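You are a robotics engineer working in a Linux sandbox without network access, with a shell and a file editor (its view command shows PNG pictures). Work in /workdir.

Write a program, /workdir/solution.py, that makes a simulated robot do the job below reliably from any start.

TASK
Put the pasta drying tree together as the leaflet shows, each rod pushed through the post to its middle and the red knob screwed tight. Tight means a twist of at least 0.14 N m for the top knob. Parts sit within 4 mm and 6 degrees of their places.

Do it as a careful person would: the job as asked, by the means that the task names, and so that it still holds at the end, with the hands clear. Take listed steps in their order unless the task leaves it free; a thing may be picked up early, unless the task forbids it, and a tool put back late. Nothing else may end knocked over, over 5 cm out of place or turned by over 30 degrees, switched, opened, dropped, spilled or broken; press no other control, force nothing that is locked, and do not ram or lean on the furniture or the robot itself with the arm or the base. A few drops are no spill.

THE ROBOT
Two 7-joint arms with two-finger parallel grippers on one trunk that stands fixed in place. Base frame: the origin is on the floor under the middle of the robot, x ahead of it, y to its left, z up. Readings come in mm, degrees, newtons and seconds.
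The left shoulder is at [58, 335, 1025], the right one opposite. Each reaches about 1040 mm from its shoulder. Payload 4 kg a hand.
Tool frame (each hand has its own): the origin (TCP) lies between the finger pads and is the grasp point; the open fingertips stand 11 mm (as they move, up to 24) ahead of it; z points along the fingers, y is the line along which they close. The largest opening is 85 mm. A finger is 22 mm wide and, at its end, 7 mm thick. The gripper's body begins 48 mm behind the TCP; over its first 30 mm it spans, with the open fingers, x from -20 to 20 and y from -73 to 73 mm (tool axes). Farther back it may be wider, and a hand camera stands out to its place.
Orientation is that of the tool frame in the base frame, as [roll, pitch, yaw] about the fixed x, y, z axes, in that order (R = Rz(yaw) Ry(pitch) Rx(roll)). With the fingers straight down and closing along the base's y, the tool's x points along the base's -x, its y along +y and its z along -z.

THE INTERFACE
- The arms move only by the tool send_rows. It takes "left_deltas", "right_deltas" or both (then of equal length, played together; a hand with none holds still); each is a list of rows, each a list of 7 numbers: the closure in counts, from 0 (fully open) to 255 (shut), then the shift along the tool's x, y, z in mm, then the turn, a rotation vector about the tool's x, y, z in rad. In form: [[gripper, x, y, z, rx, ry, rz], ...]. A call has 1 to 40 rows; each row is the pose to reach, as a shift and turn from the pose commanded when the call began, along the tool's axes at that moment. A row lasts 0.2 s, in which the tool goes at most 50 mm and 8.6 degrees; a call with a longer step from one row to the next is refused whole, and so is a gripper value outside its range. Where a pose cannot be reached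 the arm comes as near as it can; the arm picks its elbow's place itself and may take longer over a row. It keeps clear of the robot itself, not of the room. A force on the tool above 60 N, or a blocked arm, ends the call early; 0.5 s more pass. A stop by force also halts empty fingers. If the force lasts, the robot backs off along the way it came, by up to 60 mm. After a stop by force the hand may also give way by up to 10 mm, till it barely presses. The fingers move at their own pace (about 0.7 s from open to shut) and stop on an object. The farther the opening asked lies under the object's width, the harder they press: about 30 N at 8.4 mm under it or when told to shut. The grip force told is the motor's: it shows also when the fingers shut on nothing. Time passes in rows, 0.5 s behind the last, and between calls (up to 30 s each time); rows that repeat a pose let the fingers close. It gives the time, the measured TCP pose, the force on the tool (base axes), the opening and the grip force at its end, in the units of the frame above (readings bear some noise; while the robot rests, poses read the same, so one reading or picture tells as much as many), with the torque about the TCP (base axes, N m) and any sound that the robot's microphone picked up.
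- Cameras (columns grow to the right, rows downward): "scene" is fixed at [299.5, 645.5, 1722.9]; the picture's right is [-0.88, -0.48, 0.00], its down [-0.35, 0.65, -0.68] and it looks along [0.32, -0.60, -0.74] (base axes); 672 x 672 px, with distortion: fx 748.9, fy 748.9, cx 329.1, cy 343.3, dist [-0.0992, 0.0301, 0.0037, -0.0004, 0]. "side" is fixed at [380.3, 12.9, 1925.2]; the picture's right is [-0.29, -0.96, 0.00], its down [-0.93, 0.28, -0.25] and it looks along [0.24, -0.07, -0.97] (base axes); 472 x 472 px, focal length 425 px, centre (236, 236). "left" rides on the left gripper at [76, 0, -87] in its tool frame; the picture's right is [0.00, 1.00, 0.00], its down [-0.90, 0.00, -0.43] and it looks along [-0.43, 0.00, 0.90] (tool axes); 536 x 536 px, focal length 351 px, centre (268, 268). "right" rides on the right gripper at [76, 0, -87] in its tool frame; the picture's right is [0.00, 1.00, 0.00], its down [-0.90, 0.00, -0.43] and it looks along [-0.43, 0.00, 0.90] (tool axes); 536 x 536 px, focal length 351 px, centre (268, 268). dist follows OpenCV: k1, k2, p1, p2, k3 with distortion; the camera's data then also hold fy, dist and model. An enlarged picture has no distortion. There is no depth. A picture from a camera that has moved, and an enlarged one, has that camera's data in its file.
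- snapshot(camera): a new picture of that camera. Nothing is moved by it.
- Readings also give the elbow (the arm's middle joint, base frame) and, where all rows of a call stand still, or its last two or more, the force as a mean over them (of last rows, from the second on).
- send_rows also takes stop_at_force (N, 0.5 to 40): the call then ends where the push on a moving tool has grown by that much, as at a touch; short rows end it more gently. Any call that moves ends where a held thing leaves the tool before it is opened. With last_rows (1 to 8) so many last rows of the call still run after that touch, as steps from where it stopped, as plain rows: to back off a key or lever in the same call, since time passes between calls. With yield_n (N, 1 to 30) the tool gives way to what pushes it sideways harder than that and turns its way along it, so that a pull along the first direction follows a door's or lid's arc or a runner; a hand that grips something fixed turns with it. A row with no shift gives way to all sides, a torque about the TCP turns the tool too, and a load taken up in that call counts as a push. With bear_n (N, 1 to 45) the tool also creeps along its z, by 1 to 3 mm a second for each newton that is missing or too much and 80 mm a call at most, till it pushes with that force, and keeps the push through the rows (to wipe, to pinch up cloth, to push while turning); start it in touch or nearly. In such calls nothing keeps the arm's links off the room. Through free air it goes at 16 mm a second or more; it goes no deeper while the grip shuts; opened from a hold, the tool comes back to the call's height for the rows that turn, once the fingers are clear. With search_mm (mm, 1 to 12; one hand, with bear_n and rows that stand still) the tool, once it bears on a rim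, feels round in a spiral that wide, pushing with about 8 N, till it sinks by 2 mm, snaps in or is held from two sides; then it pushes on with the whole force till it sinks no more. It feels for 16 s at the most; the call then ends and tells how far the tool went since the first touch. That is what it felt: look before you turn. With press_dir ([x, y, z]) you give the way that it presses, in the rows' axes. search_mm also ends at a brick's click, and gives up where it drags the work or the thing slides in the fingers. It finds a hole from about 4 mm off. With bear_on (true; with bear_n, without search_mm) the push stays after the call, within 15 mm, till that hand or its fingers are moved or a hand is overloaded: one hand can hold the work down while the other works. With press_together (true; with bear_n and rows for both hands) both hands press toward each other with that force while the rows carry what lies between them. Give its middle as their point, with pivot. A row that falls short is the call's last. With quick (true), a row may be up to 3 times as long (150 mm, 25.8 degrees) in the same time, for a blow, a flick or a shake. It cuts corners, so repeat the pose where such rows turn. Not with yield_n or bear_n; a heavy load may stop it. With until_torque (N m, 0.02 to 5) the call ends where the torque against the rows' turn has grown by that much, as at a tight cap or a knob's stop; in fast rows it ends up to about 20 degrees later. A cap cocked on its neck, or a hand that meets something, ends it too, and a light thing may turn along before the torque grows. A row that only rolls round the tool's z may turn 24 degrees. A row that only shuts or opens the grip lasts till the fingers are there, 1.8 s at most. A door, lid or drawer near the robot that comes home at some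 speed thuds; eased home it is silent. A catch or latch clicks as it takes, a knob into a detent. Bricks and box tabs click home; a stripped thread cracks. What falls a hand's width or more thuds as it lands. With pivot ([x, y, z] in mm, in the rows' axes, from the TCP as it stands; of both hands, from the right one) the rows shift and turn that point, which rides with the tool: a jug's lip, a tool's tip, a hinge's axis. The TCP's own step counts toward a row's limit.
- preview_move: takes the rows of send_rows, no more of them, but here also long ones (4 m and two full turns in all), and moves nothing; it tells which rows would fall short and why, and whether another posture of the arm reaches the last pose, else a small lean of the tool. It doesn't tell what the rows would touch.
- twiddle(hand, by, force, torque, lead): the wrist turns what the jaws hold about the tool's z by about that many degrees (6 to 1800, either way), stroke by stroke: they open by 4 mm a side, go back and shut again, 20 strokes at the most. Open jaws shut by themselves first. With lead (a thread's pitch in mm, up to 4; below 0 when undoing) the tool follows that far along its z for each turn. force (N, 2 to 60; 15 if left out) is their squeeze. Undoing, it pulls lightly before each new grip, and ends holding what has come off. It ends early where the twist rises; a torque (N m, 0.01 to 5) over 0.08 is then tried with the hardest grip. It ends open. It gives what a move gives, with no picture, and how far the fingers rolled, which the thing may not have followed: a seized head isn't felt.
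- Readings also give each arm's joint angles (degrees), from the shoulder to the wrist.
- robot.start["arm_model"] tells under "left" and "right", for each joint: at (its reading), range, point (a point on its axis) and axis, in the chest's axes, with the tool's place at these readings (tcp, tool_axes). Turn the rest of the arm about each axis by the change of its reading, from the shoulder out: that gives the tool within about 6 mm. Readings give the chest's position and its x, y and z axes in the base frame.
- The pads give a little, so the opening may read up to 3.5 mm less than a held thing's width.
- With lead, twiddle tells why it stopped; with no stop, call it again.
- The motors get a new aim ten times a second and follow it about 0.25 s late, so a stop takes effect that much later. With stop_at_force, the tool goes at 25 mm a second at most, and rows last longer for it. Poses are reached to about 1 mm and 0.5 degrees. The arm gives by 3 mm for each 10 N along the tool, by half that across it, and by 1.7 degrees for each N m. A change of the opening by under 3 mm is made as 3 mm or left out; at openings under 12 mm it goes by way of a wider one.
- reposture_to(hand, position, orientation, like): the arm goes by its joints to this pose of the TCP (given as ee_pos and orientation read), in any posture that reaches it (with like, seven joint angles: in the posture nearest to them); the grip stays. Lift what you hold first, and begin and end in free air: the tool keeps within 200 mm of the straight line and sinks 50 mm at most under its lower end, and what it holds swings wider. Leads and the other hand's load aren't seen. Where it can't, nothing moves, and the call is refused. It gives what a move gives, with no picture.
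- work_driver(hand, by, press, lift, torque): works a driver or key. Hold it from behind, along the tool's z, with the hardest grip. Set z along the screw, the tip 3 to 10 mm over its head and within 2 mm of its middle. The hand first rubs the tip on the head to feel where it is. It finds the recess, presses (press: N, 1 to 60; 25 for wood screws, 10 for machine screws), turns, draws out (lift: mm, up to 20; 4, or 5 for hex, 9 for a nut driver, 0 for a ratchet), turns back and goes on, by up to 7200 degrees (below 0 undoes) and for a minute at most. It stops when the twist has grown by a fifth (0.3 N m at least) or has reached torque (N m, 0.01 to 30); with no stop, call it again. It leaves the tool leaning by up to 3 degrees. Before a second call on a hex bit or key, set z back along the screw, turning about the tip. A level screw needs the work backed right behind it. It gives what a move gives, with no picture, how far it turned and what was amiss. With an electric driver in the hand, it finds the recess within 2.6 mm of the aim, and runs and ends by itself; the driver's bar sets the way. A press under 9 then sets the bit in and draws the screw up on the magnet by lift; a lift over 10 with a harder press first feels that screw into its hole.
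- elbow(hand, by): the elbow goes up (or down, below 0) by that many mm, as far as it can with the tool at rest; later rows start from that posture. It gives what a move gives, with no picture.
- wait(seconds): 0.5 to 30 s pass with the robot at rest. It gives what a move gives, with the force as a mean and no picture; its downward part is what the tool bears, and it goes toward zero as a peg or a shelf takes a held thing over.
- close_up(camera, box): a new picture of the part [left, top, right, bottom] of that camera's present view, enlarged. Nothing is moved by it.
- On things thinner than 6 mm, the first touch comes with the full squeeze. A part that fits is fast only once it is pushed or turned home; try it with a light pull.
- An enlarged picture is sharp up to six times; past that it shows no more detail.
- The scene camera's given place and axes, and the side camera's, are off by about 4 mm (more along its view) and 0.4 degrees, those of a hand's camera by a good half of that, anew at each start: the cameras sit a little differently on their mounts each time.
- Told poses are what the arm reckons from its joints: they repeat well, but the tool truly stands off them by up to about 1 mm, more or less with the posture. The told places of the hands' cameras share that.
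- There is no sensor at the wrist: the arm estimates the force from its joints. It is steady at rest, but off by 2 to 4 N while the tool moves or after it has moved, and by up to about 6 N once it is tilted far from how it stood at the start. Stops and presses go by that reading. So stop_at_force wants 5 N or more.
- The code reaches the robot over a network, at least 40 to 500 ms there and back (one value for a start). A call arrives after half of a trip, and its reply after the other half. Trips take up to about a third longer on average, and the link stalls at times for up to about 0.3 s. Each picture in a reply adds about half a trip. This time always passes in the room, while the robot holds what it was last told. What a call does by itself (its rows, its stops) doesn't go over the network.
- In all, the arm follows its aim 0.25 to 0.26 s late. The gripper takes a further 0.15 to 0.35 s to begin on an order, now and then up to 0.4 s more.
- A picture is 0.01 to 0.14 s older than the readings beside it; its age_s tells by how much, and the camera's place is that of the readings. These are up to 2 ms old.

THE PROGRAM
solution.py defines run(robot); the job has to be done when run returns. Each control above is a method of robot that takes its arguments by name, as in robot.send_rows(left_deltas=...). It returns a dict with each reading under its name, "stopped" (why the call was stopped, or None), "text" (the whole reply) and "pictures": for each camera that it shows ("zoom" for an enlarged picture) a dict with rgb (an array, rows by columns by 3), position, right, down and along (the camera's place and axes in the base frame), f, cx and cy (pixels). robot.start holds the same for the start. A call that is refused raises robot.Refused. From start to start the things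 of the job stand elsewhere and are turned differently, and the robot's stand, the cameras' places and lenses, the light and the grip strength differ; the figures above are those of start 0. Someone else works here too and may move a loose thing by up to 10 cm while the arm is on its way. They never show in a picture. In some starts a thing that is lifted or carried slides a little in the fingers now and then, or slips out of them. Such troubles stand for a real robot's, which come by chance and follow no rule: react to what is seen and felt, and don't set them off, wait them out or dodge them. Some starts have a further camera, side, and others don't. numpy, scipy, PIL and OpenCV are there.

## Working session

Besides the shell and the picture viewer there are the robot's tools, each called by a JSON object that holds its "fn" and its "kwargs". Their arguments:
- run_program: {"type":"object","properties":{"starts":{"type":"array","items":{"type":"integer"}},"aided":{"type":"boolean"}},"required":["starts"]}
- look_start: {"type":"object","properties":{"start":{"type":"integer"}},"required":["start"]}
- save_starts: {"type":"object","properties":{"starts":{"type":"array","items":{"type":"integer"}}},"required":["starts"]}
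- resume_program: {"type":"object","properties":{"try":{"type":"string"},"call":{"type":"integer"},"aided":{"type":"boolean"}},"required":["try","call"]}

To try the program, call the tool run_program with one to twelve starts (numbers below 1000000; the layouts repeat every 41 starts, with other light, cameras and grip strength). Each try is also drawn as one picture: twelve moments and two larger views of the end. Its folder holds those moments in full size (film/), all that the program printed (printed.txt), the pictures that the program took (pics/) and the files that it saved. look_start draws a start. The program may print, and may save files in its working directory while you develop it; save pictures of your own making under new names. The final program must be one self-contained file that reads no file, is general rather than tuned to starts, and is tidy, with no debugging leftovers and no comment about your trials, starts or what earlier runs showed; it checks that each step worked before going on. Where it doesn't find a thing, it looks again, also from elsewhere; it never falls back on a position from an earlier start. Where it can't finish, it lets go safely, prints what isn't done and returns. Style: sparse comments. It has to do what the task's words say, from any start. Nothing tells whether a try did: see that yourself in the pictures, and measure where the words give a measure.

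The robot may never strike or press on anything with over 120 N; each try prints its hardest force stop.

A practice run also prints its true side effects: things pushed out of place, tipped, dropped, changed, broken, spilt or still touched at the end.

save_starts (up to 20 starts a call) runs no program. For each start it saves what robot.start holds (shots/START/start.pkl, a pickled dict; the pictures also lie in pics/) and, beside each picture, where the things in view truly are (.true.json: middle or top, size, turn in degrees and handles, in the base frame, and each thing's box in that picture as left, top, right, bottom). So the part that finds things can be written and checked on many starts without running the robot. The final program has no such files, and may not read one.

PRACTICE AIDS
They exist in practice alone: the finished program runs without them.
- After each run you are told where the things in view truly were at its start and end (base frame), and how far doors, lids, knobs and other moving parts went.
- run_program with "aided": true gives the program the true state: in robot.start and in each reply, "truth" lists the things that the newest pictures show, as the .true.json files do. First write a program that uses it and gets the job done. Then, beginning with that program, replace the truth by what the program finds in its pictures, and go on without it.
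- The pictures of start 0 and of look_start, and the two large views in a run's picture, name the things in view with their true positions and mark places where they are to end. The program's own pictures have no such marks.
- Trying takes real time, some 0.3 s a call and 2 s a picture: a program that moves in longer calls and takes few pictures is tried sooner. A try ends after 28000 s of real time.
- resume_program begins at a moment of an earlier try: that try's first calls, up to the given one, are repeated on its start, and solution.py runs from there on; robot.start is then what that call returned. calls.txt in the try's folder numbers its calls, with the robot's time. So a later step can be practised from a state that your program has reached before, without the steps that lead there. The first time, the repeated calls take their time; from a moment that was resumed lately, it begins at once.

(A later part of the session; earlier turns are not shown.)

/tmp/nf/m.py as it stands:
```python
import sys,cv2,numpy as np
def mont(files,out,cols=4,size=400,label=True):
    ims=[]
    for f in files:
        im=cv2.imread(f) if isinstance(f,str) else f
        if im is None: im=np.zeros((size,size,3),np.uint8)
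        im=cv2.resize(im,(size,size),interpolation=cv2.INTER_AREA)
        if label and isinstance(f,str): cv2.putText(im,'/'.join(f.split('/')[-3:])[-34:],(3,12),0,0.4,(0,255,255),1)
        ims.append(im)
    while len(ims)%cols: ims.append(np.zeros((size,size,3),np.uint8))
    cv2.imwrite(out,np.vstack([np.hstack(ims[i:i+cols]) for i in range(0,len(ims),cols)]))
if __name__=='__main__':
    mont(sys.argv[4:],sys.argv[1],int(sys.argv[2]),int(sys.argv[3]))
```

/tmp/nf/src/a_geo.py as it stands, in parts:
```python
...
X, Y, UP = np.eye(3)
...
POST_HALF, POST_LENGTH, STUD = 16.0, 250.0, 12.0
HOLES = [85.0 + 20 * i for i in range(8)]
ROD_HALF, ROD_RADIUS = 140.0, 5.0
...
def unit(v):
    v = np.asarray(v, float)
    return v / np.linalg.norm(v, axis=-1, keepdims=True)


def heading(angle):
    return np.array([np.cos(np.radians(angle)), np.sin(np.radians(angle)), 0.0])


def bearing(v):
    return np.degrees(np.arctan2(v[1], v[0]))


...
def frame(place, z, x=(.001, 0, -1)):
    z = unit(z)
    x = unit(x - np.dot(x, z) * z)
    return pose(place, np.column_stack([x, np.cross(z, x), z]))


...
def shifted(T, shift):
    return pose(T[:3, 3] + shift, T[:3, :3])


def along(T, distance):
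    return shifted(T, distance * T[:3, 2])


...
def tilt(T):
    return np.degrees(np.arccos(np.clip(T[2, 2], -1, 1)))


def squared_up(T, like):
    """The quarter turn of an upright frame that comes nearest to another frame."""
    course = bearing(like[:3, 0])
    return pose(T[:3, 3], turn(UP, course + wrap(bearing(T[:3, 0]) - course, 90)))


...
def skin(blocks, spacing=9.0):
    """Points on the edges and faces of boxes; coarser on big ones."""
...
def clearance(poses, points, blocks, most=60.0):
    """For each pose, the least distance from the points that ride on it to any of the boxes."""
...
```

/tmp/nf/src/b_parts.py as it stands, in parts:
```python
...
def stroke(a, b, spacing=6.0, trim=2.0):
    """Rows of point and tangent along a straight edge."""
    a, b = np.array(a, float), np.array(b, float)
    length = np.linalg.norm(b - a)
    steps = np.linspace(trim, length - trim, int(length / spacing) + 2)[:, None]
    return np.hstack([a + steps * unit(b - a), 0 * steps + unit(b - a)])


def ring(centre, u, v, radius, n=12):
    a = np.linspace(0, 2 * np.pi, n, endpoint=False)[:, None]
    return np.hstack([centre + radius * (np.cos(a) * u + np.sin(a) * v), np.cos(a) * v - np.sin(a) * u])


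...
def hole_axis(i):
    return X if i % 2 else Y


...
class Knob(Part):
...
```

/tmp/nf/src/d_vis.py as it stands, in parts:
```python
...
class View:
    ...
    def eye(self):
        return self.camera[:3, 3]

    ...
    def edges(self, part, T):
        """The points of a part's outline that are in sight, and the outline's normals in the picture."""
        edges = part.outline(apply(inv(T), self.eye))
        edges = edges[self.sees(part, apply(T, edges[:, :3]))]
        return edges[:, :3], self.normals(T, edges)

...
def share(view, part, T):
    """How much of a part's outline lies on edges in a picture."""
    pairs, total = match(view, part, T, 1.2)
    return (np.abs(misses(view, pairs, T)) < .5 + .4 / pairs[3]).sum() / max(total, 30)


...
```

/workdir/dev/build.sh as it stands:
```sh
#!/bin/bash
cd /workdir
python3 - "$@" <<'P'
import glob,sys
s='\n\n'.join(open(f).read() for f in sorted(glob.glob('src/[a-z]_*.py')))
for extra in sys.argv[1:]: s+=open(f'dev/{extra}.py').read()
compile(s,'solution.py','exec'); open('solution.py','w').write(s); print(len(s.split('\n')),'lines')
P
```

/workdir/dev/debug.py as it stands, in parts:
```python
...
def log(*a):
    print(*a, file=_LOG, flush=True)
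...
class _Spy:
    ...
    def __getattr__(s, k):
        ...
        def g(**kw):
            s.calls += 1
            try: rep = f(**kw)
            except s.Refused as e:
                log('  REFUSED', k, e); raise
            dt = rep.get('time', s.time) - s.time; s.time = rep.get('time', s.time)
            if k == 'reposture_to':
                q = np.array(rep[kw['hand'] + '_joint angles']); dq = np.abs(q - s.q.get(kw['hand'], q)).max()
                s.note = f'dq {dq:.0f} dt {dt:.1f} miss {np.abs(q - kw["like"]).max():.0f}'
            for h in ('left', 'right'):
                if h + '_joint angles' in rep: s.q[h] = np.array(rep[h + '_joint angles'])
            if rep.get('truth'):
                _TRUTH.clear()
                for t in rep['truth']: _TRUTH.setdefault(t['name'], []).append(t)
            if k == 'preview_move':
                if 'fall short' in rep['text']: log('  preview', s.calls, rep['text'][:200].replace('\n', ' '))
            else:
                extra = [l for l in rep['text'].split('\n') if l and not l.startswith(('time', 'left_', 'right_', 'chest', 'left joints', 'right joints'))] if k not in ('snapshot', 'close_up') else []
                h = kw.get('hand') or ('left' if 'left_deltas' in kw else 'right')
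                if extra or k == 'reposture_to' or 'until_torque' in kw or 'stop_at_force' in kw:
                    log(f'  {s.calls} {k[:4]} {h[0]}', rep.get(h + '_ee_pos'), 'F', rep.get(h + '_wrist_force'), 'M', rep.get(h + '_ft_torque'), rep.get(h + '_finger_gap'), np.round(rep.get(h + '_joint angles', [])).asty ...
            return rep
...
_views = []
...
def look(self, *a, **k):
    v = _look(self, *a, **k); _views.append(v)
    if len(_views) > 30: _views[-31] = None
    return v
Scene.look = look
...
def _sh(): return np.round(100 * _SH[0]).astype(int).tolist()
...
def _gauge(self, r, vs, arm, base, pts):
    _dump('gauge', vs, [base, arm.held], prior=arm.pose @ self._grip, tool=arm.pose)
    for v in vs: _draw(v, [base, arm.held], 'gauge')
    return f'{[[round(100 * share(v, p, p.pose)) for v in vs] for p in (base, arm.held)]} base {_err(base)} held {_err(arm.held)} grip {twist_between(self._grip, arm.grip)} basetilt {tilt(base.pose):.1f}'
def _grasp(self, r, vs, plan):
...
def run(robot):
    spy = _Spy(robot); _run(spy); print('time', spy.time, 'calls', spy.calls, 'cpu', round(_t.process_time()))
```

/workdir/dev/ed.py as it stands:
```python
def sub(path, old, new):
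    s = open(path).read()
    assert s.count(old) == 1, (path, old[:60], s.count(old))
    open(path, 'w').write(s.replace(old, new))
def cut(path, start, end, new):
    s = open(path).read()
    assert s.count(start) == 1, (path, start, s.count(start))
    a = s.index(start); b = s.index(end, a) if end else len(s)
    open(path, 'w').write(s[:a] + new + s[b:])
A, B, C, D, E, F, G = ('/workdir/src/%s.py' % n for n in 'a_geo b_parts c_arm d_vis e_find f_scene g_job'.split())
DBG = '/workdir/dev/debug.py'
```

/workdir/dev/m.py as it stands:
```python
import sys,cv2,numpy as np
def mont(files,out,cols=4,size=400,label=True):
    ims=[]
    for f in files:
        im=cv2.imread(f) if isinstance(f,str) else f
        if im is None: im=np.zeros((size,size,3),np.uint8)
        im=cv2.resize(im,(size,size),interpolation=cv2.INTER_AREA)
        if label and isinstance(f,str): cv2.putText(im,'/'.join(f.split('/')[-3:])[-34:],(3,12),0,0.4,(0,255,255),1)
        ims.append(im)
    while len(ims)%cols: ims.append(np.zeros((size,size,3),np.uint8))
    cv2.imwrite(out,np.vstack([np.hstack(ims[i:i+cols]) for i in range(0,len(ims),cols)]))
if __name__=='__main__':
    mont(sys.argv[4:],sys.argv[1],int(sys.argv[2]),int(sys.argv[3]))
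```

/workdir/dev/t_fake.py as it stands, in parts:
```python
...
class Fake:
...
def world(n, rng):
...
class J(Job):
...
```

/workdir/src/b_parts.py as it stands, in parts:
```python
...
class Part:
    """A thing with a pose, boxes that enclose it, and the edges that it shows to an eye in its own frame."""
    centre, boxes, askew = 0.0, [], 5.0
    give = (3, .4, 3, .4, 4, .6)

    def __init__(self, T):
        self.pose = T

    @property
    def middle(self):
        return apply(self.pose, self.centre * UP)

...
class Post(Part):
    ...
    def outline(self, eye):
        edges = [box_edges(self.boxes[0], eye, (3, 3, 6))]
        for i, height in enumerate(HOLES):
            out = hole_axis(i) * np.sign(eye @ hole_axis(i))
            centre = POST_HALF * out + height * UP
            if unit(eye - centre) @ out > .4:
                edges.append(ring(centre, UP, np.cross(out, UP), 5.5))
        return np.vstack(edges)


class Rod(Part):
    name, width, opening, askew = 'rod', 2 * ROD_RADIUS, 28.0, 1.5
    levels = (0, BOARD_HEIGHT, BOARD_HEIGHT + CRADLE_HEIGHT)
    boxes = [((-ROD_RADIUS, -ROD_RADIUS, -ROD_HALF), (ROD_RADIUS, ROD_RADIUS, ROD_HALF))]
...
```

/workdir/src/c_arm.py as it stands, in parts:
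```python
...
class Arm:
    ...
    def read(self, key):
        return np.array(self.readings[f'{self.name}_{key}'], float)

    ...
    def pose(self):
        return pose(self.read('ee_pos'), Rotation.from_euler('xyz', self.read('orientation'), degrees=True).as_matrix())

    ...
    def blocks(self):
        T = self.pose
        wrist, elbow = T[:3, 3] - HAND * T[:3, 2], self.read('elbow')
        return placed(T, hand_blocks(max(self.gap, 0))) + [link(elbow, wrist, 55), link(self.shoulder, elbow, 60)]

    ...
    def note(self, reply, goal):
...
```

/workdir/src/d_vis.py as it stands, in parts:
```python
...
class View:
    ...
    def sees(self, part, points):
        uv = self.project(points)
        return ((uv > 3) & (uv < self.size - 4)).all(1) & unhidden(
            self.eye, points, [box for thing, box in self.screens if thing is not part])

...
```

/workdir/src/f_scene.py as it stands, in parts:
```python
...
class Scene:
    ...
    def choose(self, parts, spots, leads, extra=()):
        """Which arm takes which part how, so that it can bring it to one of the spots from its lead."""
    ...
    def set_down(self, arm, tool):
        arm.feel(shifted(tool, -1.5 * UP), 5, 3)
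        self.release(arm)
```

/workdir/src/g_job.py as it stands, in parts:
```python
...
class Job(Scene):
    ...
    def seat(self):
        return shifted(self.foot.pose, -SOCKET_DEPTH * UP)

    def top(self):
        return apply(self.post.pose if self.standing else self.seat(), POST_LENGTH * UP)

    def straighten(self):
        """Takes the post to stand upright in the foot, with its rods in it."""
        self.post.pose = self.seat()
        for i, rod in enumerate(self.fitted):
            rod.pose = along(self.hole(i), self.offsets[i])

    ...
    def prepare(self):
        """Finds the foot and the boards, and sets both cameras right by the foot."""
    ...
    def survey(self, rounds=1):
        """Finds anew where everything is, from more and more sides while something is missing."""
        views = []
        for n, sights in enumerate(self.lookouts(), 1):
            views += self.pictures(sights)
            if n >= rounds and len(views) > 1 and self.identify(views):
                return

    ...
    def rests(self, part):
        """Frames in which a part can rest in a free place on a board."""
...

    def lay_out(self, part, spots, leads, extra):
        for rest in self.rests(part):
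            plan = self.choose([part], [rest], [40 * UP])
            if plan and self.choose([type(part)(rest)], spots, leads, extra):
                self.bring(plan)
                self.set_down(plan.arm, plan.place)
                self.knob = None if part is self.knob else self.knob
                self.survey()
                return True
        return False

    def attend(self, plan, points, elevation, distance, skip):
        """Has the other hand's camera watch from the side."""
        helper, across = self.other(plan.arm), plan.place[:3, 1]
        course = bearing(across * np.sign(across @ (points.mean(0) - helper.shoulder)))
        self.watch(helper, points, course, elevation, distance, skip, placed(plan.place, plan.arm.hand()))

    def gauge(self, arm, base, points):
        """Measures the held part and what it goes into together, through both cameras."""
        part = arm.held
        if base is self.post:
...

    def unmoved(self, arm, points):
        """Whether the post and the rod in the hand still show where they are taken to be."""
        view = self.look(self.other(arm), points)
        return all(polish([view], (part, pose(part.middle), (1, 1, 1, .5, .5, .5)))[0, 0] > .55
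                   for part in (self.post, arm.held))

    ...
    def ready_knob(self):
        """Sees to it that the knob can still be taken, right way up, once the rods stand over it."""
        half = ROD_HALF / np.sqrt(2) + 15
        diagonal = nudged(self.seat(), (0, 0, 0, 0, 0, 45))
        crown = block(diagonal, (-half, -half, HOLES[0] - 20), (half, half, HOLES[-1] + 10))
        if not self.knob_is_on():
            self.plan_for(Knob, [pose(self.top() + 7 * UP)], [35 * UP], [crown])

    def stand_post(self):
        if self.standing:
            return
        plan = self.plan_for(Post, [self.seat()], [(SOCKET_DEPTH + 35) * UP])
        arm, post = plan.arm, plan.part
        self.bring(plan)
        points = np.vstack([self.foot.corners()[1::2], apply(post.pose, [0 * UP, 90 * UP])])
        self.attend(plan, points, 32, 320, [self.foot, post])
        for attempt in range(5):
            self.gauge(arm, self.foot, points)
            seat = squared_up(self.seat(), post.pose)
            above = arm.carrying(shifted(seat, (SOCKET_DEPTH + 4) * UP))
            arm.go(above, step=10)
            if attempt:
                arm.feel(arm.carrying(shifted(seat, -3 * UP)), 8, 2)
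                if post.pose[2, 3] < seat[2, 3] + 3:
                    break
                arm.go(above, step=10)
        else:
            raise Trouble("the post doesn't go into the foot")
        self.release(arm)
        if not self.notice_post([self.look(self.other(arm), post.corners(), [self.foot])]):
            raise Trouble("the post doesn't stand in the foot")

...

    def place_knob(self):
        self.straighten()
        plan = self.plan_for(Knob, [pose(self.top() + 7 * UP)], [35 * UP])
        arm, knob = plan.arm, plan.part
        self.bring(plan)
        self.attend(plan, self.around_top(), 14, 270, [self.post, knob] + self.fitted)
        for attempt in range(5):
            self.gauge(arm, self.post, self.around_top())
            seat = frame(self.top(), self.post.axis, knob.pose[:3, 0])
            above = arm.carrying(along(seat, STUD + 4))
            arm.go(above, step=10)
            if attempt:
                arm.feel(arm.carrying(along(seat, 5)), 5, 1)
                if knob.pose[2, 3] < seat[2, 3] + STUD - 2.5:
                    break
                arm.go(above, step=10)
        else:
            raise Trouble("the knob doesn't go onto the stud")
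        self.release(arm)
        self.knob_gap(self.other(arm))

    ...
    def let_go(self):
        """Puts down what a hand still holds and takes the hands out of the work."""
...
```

View /tmp/a.png

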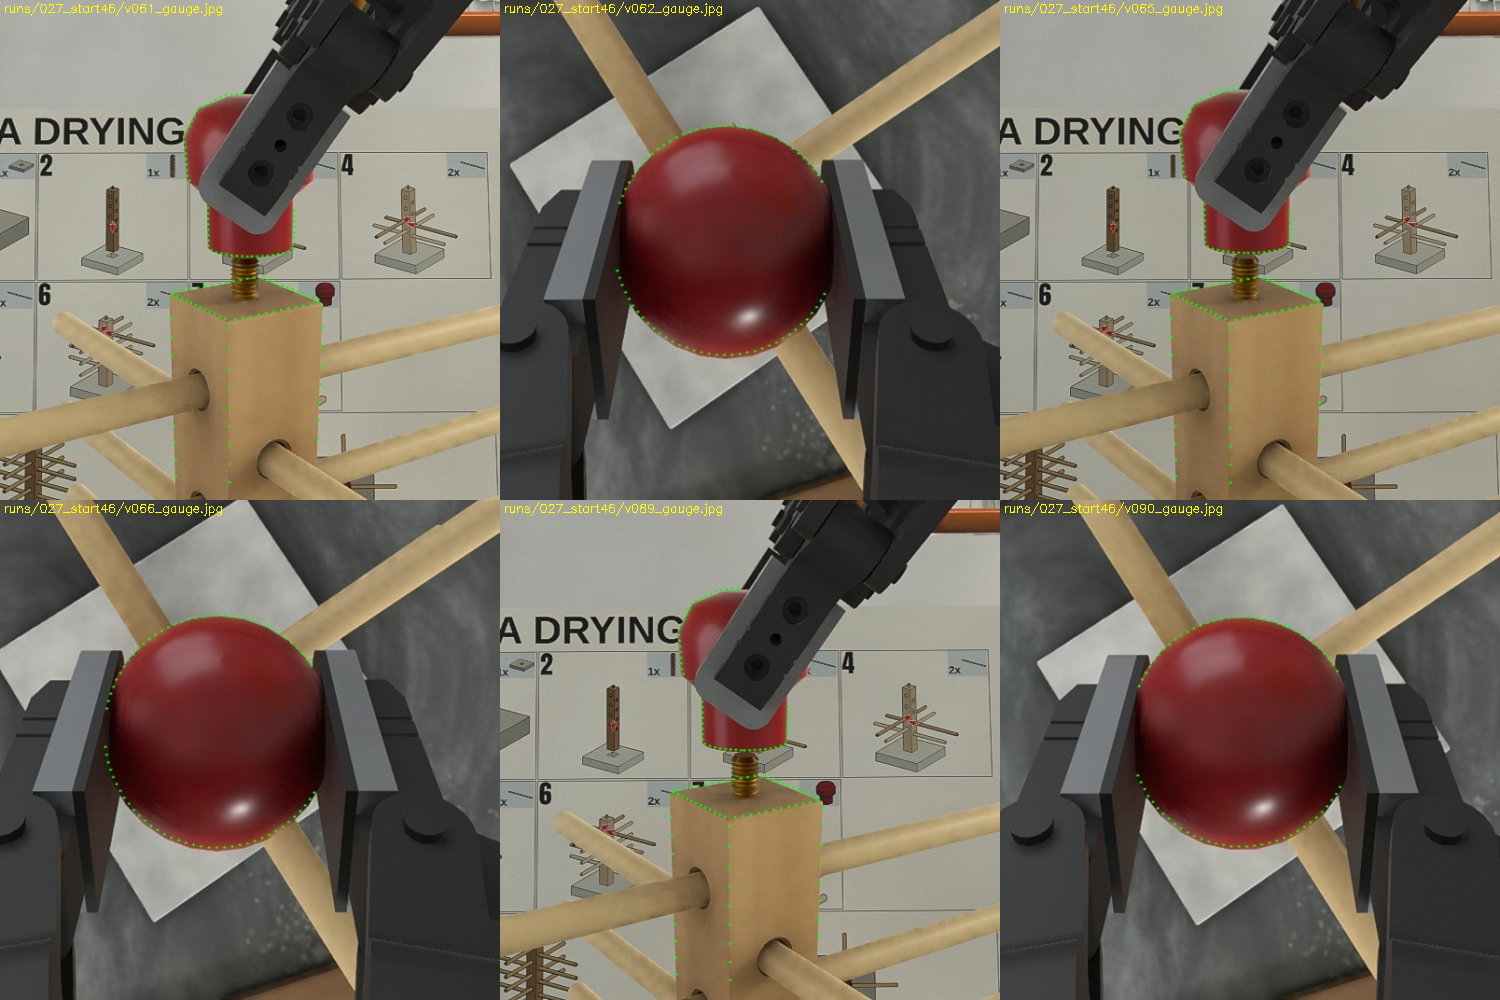

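```bash
cd /workdir && grep -v "^  [0-9]* repo" runs/027_start48/log.txt | sed -n '/^prepare/,$p' | cut -c1-230; for s in 45 46 49 50 51; do echo == $s $(awk '/^gauge/{n++} /^(thread_rod|stand_post)/{printf "%d ", n; n=0}' runs/027_start$s/log.txt); grep -E '^!!|REFUSED|preview|^lay_out|^shift_rod|^screw_knob|foot_turned.*True' runs/027_start$s/log.txt | cut -c1-150; done
```

```text
prepare call 66 t=146.1 cpu 20.1 
  swing left False call 66 cpu 0.1
  glide left False call 66 cpu 0.4
  76 send l [762.3, -60.9, 767.7] F [0.1, -0.7, 0.2] M [-0.08, -0.01, 0.13] 52.5 [   4   77  -57   60 -110  -36  -16]  
grasp call 77 t=171.8 cpu 0.5 [[85]] [-2.8  2.6  1. ] gap 34.8
  glide left False call 78 cpu 0.4
  REFUSED reposture_to it found no way there; nothing moved
  REFUSED reposture_to it found no way there; nothing moved
  REFUSED reposture_to it found no way there; nothing moved
  REFUSED reposture_to it found no way there; nothing moved
  REFUSED reposture_to it found no way there; nothing moved
  REFUSED reposture_to it found no way there; nothing moved
  swing left False call 84 cpu 0.4
  glide left False call 84 cpu 0.3
  glide left False call 84 cpu 0.3
  REFUSED reposture_to it found no way there; nothing moved
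  REFUSED reposture_to it found no way there; nothing moved
  REFUSED reposture_to it found no way there; nothing moved
  REFUSED reposture_to it found no way there; nothing moved
  REFUSED reposture_to it found no way there; nothing moved
  REFUSED reposture_to it found no way there; nothing moved
  swing left False call 90 cpu 0.4
  glide left False call 90 cpu 0.3
  glide left False call 90 cpu 0.3
  REFUSED reposture_to it found no way there; nothing moved
  REFUSED reposture_to it found no way there; nothing moved
  REFUSED reposture_to it found no way there; nothing moved
  REFUSED reposture_to it found no way there; nothing moved
  REFUSED reposture_to it found no way there; nothing moved
  REFUSED reposture_to it found no way there; nothing moved
  swing left False call 96 cpu 0.4
  glide left False call 96 cpu 0.4
!! travel call 96 t=173.2: the left hand finds no way
!! lay_out call 96 t=173.2: the left hand finds no way
!! plan_for call 96 t=173.2: the left hand finds no way
  99 send l [762.7, -60.6, 767.7] F [0.0, -1.3, 1.4] M [0.19, -0.04, 0.16] 34.8 [   4   77  -57   60 -110  -36  -15] stopped in row 14 (left hand): the force on the tool changed by as much as was asked; the commanded pose now lies
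let_go call 101 t=190.5 cpu 0.0 
watch call 107 t=201.1 cpu 0.1 left wanted 0 got 1/72 q [ -97    1 -101  101    5   47   -6]
watch call 110 t=206.7 cpu 0.1 left wanted -50 got -50/57 q [-87  48 -77  87   2  61  72]
watch call 114 t=214.3 cpu 0.1 right wanted 0 got 0/72 q [ 21   2  -2  99  16  50 -30]
watch call 118 t=221.8 cpu 0.1 right wanted 50 got 50/57 q [-86  45 -85 100   4  49  61]
identify call 119 t=221.8 cpu 54.3 True foot [719.4  58.8 770. ] 56 post [682.3 246.1 766. ] standing False loose 8 odd [] fitted 0 knob (array([768.9, -67.1, 757.9]), 90, array([-2.7,  3.5,  0.9]))
  127 send l [762.9, -59.8, 767.6] F [-1.1, 1.2, 0.5] M [-0.16, -0.11, 0.04] 51.9 [   3   79  -62   60 -104  -39  -17]  
grasp call 128 t=242.2 cpu 0.1 [[87]] [-3.7  3.5  0.9] gap 34.8
  glide left False call 129 cpu 0.4
  REFUSED reposture_to it found no way there; nothing moved
  REFUSED reposture_to it found no way there; nothing moved
  REFUSED reposture_to it found no way there; nothing moved
  REFUSED reposture_to it found no way there; nothing moved
  REFUSED reposture_to it found no way there; nothing moved
  REFUSED reposture_to it found no way there; nothing moved
  swing left False call 136 cpu 0.5
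  139 send l [562.5, -162.9, 784.8] F [-0.2, 0.0, 0.8] M [0.06, 0.0, 0.23] 34.8 [  5  77 -45  64 -18  43 101] stopped in row 14 (left hand): the force on the tool changed by as much as was asked; the commanded pose now lies on the
== 45 3 1 1 1 2 1 1 1 1
  REFUSED reposture_to it found no way there; nothing moved
  REFUSED reposture_to it found no way there; nothing moved
  REFUSED reposture_to it found no way there; nothing moved
!! travel call 192 t=402.4: the rod slipped out of the left hand
!! thread_rod call 192 t=402.4: the rod slipped out of the left hand
!! measure_rods call 212 t=437.6: rod 4 isn't to be seen in the post
  REFUSED reposture_to it found no way there; nothing moved
screw_knob call 540 t=1071.1 cpu 3.0 
== 46 2 1 1 1 1 1 1 2 1
!! place_knob call 348 t=718.7: the knob doesn't go onto the stud
!! place_knob call 409 t=829.0: the knob doesn't go onto the stud
screw_knob call 590 t=1217.9 cpu 1.8 
== 49 2 1 2 1 1 1 1 1 1
shift_rod call 160 t=410.6 cpu 0.4 1
shift_rod call 179 t=455.7 cpu 1.0 1
screw_knob call 540 t=1264.2 cpu 3.6 
shift_rod call 558 t=1301.5 cpu 0.3 2
shift_rod call 573 t=1335.1 cpu 0.5 3
shift_rod call 586 t=1365.8 cpu 0.4 4
shift_rod call 597 t=1384.5 cpu 0.4 6
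== 50 2 1 1 1 1 1 1 1 1
shift_rod call 284 t=647.1 cpu 0.5 6
  REFUSED reposture_to it found no way there; nothing moved
screw_knob call 529 t=1137.9 cpu 3.4 
shift_rod call 550 t=1179.6 cpu 0.3 2
shift_rod call 569 t=1212.5 cpu 0.4 0
== 51 2 1 1 1 1 1 1 1 1
  REFUSED reposture_to it found no way there; nothing moved
  REFUSED reposture_to it found no way there; nothing moved
  REFUSED reposture_to it found no way there; nothing moved
screw_knob call 504 t=1073.5 cpu 3.6 
```

```bash
cd /workdir && python3 dev/m.py /tmp/a.png 3 450 runs/027_start48/v00[5678]*.jpg runs/027_start48/v013*.jpg runs/027_start48/v009*.jpg; grep -h "^identify" runs/026_start11/log.txt | head -1 | cut -c1-250;  for s in 45 50 51; do grep -B2 -A2 REFUSED runs/027_start$s/log.txt | cut -c1-170; done; grep -A4 "^grasp call 77" runs/027_start48/log.txt | cut -c1-170;  grep -B8 "^  139 send" runs/027_start48/log.txt | grep -v REFU| cut -c1-170
```

```text
identify call 69 t=143.9 cpu 14.5 True foot [ 652.2 -101.1  770. ] 69 post [693.7  84.5 766. ] standing False loose 8 odd [] fitted 0 knob (array([ 768.3, -163.9,  758. ]), 73, array([-0.1, -0.1,  0.4]))
grasp call 76 t=156.9 cpu 0.1 [[100]] [-0.4  0.3  0. ] gap 32.0
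  82 repo l [886.4, -73.6, 1240.2] F [-1.8, 1.2, -3.4] M [-0.16, 0.01, 0.1] 32.0 [ 32  49   0  57 140  27 -95]  dq 52 dt 3.6 miss 1
  REFUSED reposture_to it found no way there; nothing moved
  REFUSED reposture_to it found no way there; nothing moved
  REFUSED reposture_to it found no way there; nothing moved
  swing left False call 85 cpu 0.6
  88 repo r [788.0, -324.9, 985.0] F [-0.3, 2.0, -1.4] M [0.21, -0.19, -0.28] 85.2 [-14  44   1 102  52 -50 -21]  dq 50 dt 3.4 miss 2
--
place_knob call 366 t=732.0 cpu 1.6 
widest_stroke call 366 t=732.0 cpu 0.0 ('right', Hold(height=24.0, pitch=55, sink=12.0, rise=0.0), np.int64(70), np.int64(-30))
  REFUSED reposture_to it found no way there; nothing moved
  368 repo l [458.3, -289.8, 1061.2] F [-0.8, -0.6, -1.1] M [-0.01, 0.08, 0.24] 85.2 [ 32  37 -34 102 -10 -27  42]  dq 25 dt 3.5 miss 2
  369 repo l [400.6, -305.1, 984.5] F [-1.9, -1.5, -0.7] M [0.16, -0.27, 0.27] 85.2 [  9  67 -67  88 -18  12  71]  dq 39 dt 2.9 miss 2
  326 repo l [818.9, 70.6, 1057.3] F [-2.8, -1.4, 0.8] M [0.18, -0.2, 0.38] 85.0 [-18  56 -59  65  16  26  57]  dq 54 dt 4.4 miss 1
  327 repo l [885.4, 198.7, 1113.1] F [-1.0, -0.7, 0.2] M [-0.01, 0.19, 0.24] 85.0 [-18  50 -41  84   4 -29  54]  dq 54 dt 4.6 miss 1
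  REFUSED reposture_to it found no way there; nothing moved
  329 repo l [678.1, 109.7, 1305.8] F [-1.8, -0.1, 0.5] M [-0.16, 0.22, 0.39] 85.0 [ 17  24  -8 115  -8 -73  23]  dq 44 dt 3.9 miss 1
  330 repo l [547.1, -7.4, 1053.3] F [-1.6, -0.1, 1.0] M [0.01, 0.19, 0.4] 85.0 [ 32  37 -10 137 -10 -85   7]  dq 22 dt 2.3 miss 0
  303 repo l [709.8, 122.9, 1148.5] F [-0.6, -0.1, -1.4] M [-0.07, -0.02, 0.01] 28.4 [-18  28 -45  79  10  32  -7]  dq 19 dt 3.3 miss 2
  304 repo l [469.7, 470.3, 1089.8] F [-0.5, -0.5, 0.8] M [0.1, 0.16, -0.04] 28.4 [-44   1  -6 108 -34  54  70]  dq 76 dt 4.8 miss 6
  REFUSED reposture_to it found no way there; nothing moved
  310 repo l [650.7, 649.3, 1091.3] F [-0.3, -0.5, -1.1] M [-0.17, -0.12, -0.1] 85.2 [-38  21 -10  92   1  18  40]  dq 36 dt 3.3 miss 2
  311 repo l [868.8, 570.4, 1151.6] F [1.9, 1.1, -2.0] M [-0.25, -0.15, -0.37] 85.2 [-33  42 -18  77  41 -18   6]  dq 40 dt 2.9 miss 1
  REFUSED reposture_to it found no way there; nothing moved
  313 repo l [741.2, 887.4, 1048.2] F [-1.2, -0.9, 0.6] M [-0.21, 0.11, -0.07] 85.2 [-50  50 -19  63  28   7  43]  dq 37 dt 3.4 miss 2
  314 repo l [837.8, 546.3, 858.3] F [0.2, 0.5, -0.9] M [-0.06, 0.05, -0.16] 85.2 [-40  69 -40  47   6  44  73]  dq 37 dt 2.9 miss 1
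  315 repo l [767.3, 237.3, 928.4] F [1.3, -0.2, 0.3] M [0.19, 0.07, -0.18] 85.2 [-29  87 -62  33 -16  81 102]  dq 37 dt 3.2 miss 1
  REFUSED reposture_to it found no way there; nothing moved
  317 repo l [849.2, 624.4, 1011.9] F [1.3, 1.0, -2.1] M [-0.23, -0.09, -0.34] 85.2 [-49  81 -63  24 -14  63  73]  dq 29 dt 2.7 miss 2
  318 repo l [932.2, 773.6, 1004.7] F [-0.4, 1.2, -2.2] M [-0.28, -0.02, -0.24] 85.2 [-43  79 -58  22  10  26  52]  dq 37 dt 3.0 miss 3
grasp call 77 t=171.8 cpu 0.5 [[85]] [-2.8  2.6  1. ] gap 34.8
  glide left False call 78 cpu 0.4
  REFUSED reposture_to it found no way there; nothing moved
  REFUSED reposture_to it found no way there; nothing moved
  REFUSED reposture_to it found no way there; nothing moved
  135 repo l [715.8, -176.3, 895.8] F [-0.8, -0.2, 0.0] M [-0.12, 0.06, 0.18] 34.8 [  3  70 -55  74 -70  -5  48]  dq 64 dt 10.1 miss 2
  swing left False call 136 cpu 0.5
  139 send l [562.5, -162.9, 784.8] F [-0.2, 0.0, 0.8] M [0.06, 0.0, 0.23] 34.8 [  5  77 -45  64 -18  43 101] stopped in row 14 (left hand): the force on the tool changed
```

View /tmp/a.png

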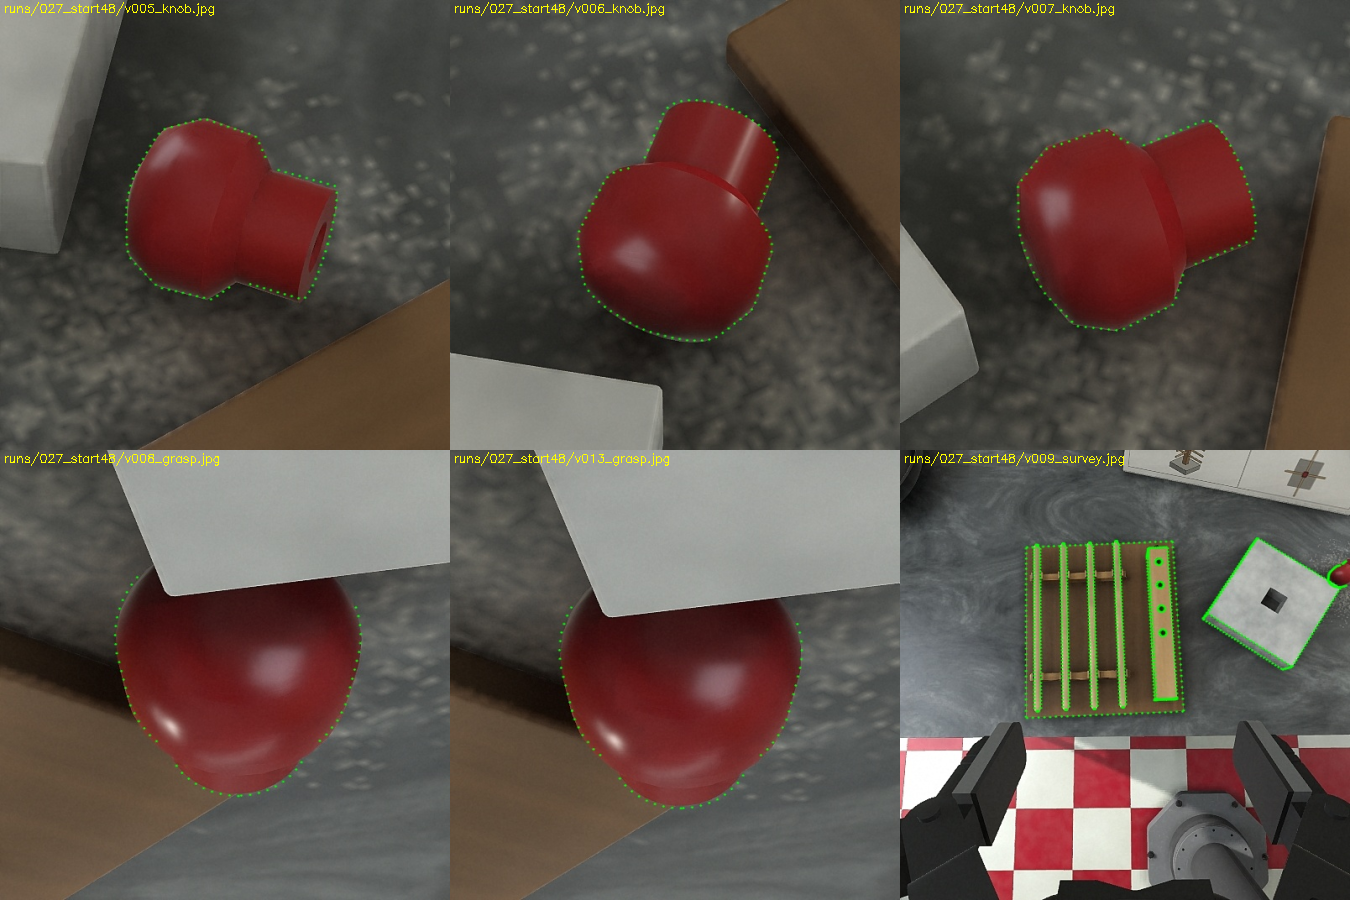

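```bash
cd /workdir/dev && python3 - <<'E'
from ed import *
cut(G,"    def lay_out(self","    def attend(",'''    def lay_out(self, part, spots, leads, extra):
        """Moves a part to where it can be taken the right way."""
        options = []
        for rest in self.rests(part):
            sequel = self.choose([type(part)(rest)], spots, leads, extra)
            plan = sequel and self.choose([part], [rest], [40 * UP])
            if plan:
                options.append(plan._replace(cost=plan.cost + sequel.cost))
            if plan and plan.cost < -30:
                break
        if not options:
            return False
        plan = min(options, key=lambda option: option.cost)
        self.bring(plan)
        self.set_down(plan.arm, plan.place)
        self.knob = None if part is self.knob else self.knob
        self.survey()
        return True

''')
sub(B,"    centre, boxes, askew = 0.0, [], 5.0\n","    centre, boxes, askew, riders = 0.0, [], 5.0, ()\n")
sub(B,"""                edges.append(ring(centre, UP, np.cross(out, UP), 5.5))
""","""                edges.append(ring(centre, UP, np.cross(out, UP), 5.5))
        # From above, the knob can hide the post; its top rods still show where it is.
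        for i in range(8 - len(self.riders), 8) if eye[2] - POST_LENGTH > np.linalg.norm(eye[:2]) else ():
            across = ROD_RADIUS * unit(np.cross(eye - HOLES[i] * UP, hole_axis(i)))
            edges += [stroke(*(HOLES[i] * UP + s * across + t * reach * hole_axis(i) for reach in (20, 60)), 3)
                      for s, t in itertools.product((-1, 1), repeat=2)]
""")
sub(D,"self.eye, points, [box for thing, box in self.screens if thing is not part])","self.eye, points, [box for thing, box in self.screens if thing not in (part, *part.riders)])")
sub(G,"""    def place_knob(self):
        self.straighten()
""","""    def place_knob(self):
        self.straighten()
        self.post.riders = self.fitted[-2:]
""")
sub(G,"""            seat = frame(self.top(), self.post.axis, knob.pose[:3, 0])
""","""            seat = frame(self.top() + self.dither(attempt - 1), self.post.axis, knob.pose[:3, 0])
""")
sub(G,"""            seat = squared_up(self.seat(), post.pose)
""","""            seat = shifted(squared_up(self.seat(), post.pose), self.dither(attempt - 1))
""")
sub(G,"""    def unmoved(self, arm, points):""",'''    def dither(self, misses):
        """A small sideways shift, so that a repeated miss isn't repeated exactly."""
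        return heading(self.rng.uniform(0, 360)) * 1.2 * (misses > 1)

    def unmoved(self, arm, points):''')
E
cat > t_lay.py <<'E'
import sys
src=open('t_fake.py').read().split('for n in map(int')[0]
exec(src)
class J2(J):
    def bring(s, plan):
        s.note.append(f'{plan.arm.name[0]} {plan.hold.pitch} cost {plan.cost:.0f} pick {bearing(plan.pick[:3,2]):.0f}/{np.degrees(-np.arcsin(.9999*plan.pick[2,2])):.0f} tilt {tilt(plan.place @ plan.grip):.0f}'); J.bring(s, plan)
for k in range(int(sys.argv[1]), int(sys.argv[2])):
    rng = np.random.default_rng(k); n = k % 20
    r = Fake(n); job = J2(r); W = list(world(n, rng)); job.note = []; job.jog = set(); t0 = time.process_time()
    while True:
        place = W[0].middle * [1, 1, 0] + [rng.uniform(-130, 110), rng.uniform(-190, -110), 758]
        axis = heading(rng.uniform(0, 360)) if k % 4 else -UP
        knob = Knob(along(frame(place, axis), -22))
        if place[0] > 570 and clearance([knob.pose], skin(knob.blocks(pose())), [b for t in [W[0]] + W[1] for b in t.blocks()])[0] > 8: break
    W[4] = knob; job.W = W
    off.find_foot = lambda v: job.W[0]; off.find_boards = lambda v, f: job.W[1]
    job.prepare(); t1 = r.t
    for attempt in range(3):
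        try:
            if attempt: job.let_go(); job.survey()
            job.ready_knob(); break
        except Trouble as e: job.note.append(str(e))
    print(k, (place - W[0].middle)[:2].round(), round(bearing(axis)) if k % 4 else 'down', f't {r.t - t1:.0f} cpu {time.process_time() - t0:.0f}', job.note, flush=True)
E
timeout 550 python3 t_lay.py 0 20 > l1.txt 2>&1 & timeout 550 python3 t_lay.py 20 40 > l2.txt 2>&1; wait; cut -c1-230 l1.txt l2.txt
```

```text
(no output)
```

```bash
cd /workdir/dev && ls -la l1.txt l2.txt; timeout 60 python3 -X faulthandler -c "
import faulthandler,sys; faulthandler.dump_traceback_later(40, exit=True)
sys.argv=['x','1','2']; exec(open('t_lay.py').read())" 2>&1 | tail -12
```

```text
-rw-r--r-- 1 agent agent 0 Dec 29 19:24 l1.txt
-rw-r--r-- 1 agent agent 0 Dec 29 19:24 l2.txt
1 [ -67. -130.] 101 t 58 cpu 4 ['r 35 cost -88 pick -79/55 tilt 0']
```

```bash
cd /workdir/dev && python3 - <<'E'
s=open('t_lay.py').read()
s=s.replace("rng.uniform(-190, -110), 758]","rng.uniform(-210, -110), rng.choice([758, 768.1])]").replace("for b in t.blocks()])[0] > 8: break","for b in t.blocks()])[0] > (8 if place[2] < 760 else -.1) and (place[2] < 760 or clearance([knob.pose], np.array([[0,0,22.]]), [b.blocks()[0] for b in W[1]])[0] < 19): break")
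open('t_lay.py','w').write(s)
E
timeout 500 python3 t_lay.py 0 20 > l1.txt 2>&1 & timeout 500 python3 t_lay.py 20 40 > l2.txt 2>&1; wait; cut -c1-230 l1.txt l2.txt
```

```text
0 [  16. -137.] down t 55 cpu 13 ['r 210 cost -4 pick 90/30 tilt 90']
1 [  98. -196.] 112 t 53 cpu 10 ['r 5 cost -52 pick 4/74 tilt 90']
2 [ -26. -143.] 152 t 56 cpu 3 ['r 45 cost -109 pick -28/45 tilt 0']
3 [ -27. -151.] -94 t 0 cpu 2 []
4 [  62. -193.] down t 55 cpu 11 ['r 210 cost -11 pick -45/30 tilt 90']
5 [  64. -158.] 19 t 58 cpu 12 ['r 210 cost -16 pick 19/60 tilt 90']
6 [ -48. -173.] -5 t 60 cpu 12 ['r 15 cost -48 pick 175/75 tilt 0']
7 [  61. -163.] 100 t 77 cpu 13 ['l 35 cost -68 pick -59/52 tilt 0']
8 [ 107. -178.] down t 61 cpu 14 ['r 210 cost -1 pick -15/30 tilt 90']
9 [ -61. -150.] -102 t 0 cpu 2 []
10 [ -28. -114.] 122 t 59 cpu 11 ['r 5 cost -63 pick -58/85 tilt 90']
11 [ -10. -150.] 53 t 66 cpu 12 ['r 35 cost -67 pick -106/52 tilt 0']
12 [  76. -210.] down t 57 cpu 13 ['r 210 cost -10 pick -45/30 tilt 90']
13 [  97. -149.] 1 t 73 cpu 12 ['r 210 cost -10 pick 1/60 tilt 90']
14 [ -43. -140.] -129 t 0 cpu 2 []
15 [ -71. -174.] 62 t 60 cpu 12 ['r 35 cost -78 pick -98/52 tilt 0']
16 [ -27. -201.] down t 50 cpu 13 ['r 220 cost 4 pick 90/40 tilt 90']
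17 [ -91. -154.] 77 t 58 cpu 4 ['r 35 cost -89 pick -103/55 tilt 0']
18 [ -16. -198.] -95 t 0 cpu 2 []
19 [  92. -183.] 112 t 53 cpu 3 ['r 35 cost -102 pick -68/55 tilt 0']
20 [ -32. -203.] down t 53 cpu 35 ["the knob can't be taken the right way", "the knob can't be taken the right way", "the knob can't be taken the right way"]
21 [ -24. -210.] 170 t 61 cpu 3 ['r 45 cost -108 pick -10/45 tilt 0']
22 [ -15. -177.] 78 t 52 cpu 10 ['r 5 cost -70 pick -101/85 tilt 90']
23 [  24. -197.] -125 t 0 cpu 2 []
24 [   5. -153.] down t 46 cpu 11 ['r 210 cost -11 pick 15/30 tilt 90']
25 [ -84. -111.] -77 t 62 cpu 34 ["the knob can't be taken the right way", "the knob can't be taken the right way", "the knob can't be taken the right way"]
26 [   2. -147.] 61 t 58 cpu 10 ['r 25 cost -62 pick -90/61 tilt 0']
27 [ -55. -198.] -25 t 0 cpu 2 []
28 [  58. -177.] down t 57 cpu 13 ['r 210 cost -12 pick -15/30 tilt 90']
29 [  -8. -158.] 47 t 57 cpu 10 ['r 5 cost -59 pick -133/85 tilt 90']
30 [ -27. -201.] -78 t 0 cpu 2 []
31 [  39. -189.] 153 t 56 cpu 3 ['r 45 cost -113 pick -27/45 tilt 0']
32 [  35. -113.] down t 64 cpu 12 ['r 210 cost -9 pick 45/30 tilt 90']
33 [ -44. -134.] -164 t 63 cpu 3 ['r 45 cost -100 pick 15/45 tilt 0']
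34 [  31. -147.] -100 t 0 cpu 2 []
35 [ 105. -174.] 0 t 56 cpu 12 ['r 210 cost -7 pick 0/60 tilt 90']
36 [  -1. -122.] down t 49 cpu 13 ['r 220 cost 3 pick 90/40 tilt 90']
37 [ -86. -199.] -108 t 0 cpu 2 []
38 [ -70. -138.] -24 t 52 cpu 11 ['r 5 cost -43 pick 84/74 tilt 90']
39 [  96. -143.] -123 t 0 cpu 2 []
```

```bash
cd /workdir/dev && sed 's/    job.prepare(); t1 = r.t/    job.prepare(); t1 = r.t; kn=job.knob; print(kn.middle, [apply(inv(b.pose),kn.middle) for b in job.boards], apply(inv(job.foot.pose),kn.middle))\n    for hold in Knob.holds + [Hold(24, p) for p in (0,-10,190,250,-70,-85)]: print(hold, [sorted(round(p[0]) for p in job.usable(a,hold,Knob,kn.frames(),job.obstacles(kn),[20*UP]))[:3] for a in job.arms])\n    print([(r_[:3,3],r_[:3,2]) for r_ in job.rests(kn)][:3]); sys.exit()/' t_lay.py > t_lay2.py; python3 t_lay2.py 20 21 | grep -v "\[\[\], \[\]\]"; python3 t_lay2.py 25 26 | grep -v "\[\[\], \[\]\]"
```

```text
[ 644.2  -268.84  768.1 ] [array([ 45.8 , -51.16,  18.1 ]), array([  23.1 , -501.79,   18.1 ])] [-115.16 -169.98   -1.9 ]
[(array([ 580., -225.,  750.]), array([0., 0., 1.])), (array([ 580., -240.,  750.]), array([0., 0., 1.])), (array([ 602., -225.,  768.]), array([-1.,  0.,  0.]))]
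[ 605.34 -151.91  758.  ] [array([  81.61, -175.54,    8.  ]), array([ -94.63, -394.63,    8.  ])] [-108.71  -86.5   -12.  ]
[(array([ 578.36, -232.93,  750.  ]), array([0., 0., 1.])), (array([ 578.62, -247.93,  750.  ]), array([0., 0., 1.])), (array([ 600.36, -232.55,  768.  ]), array([-1.  , -0.02,  0.  ]))]
```

```bash
cd /workdir/dev && python3 - <<'E'
from ed import *
sub(DBG,"    if len(_views) > 30: _views[-31] = None\n","    if len(_views) > 20: _views[-21] = None\n    if len(_views) > 6 and _views[-7]: _views[-7].slopes = {}\n")
sub(DBG,"log('  REFUSED', k, e); raise","log('  REFUSED', k, e, kw.get('hand'), s.q.get(kw.get('hand')), np.array(kw.get('like', [])), np.array(kw.get('position', []))); raise")
sub(DBG,"'cpu', round(_t.process_time()))","'cpu', round(_t.process_time()), 'MB', __import__('resource').getrusage(0).ru_maxrss // 1000)")
sub(DBG,"""    return f'{[[round(100 * share(v, p, p.pose)) for v in vs] for p in (base, arm.held)]} base""","""    return f'{_sh()} base""")
E
./build.sh debug
```

```text
2047 lines
```

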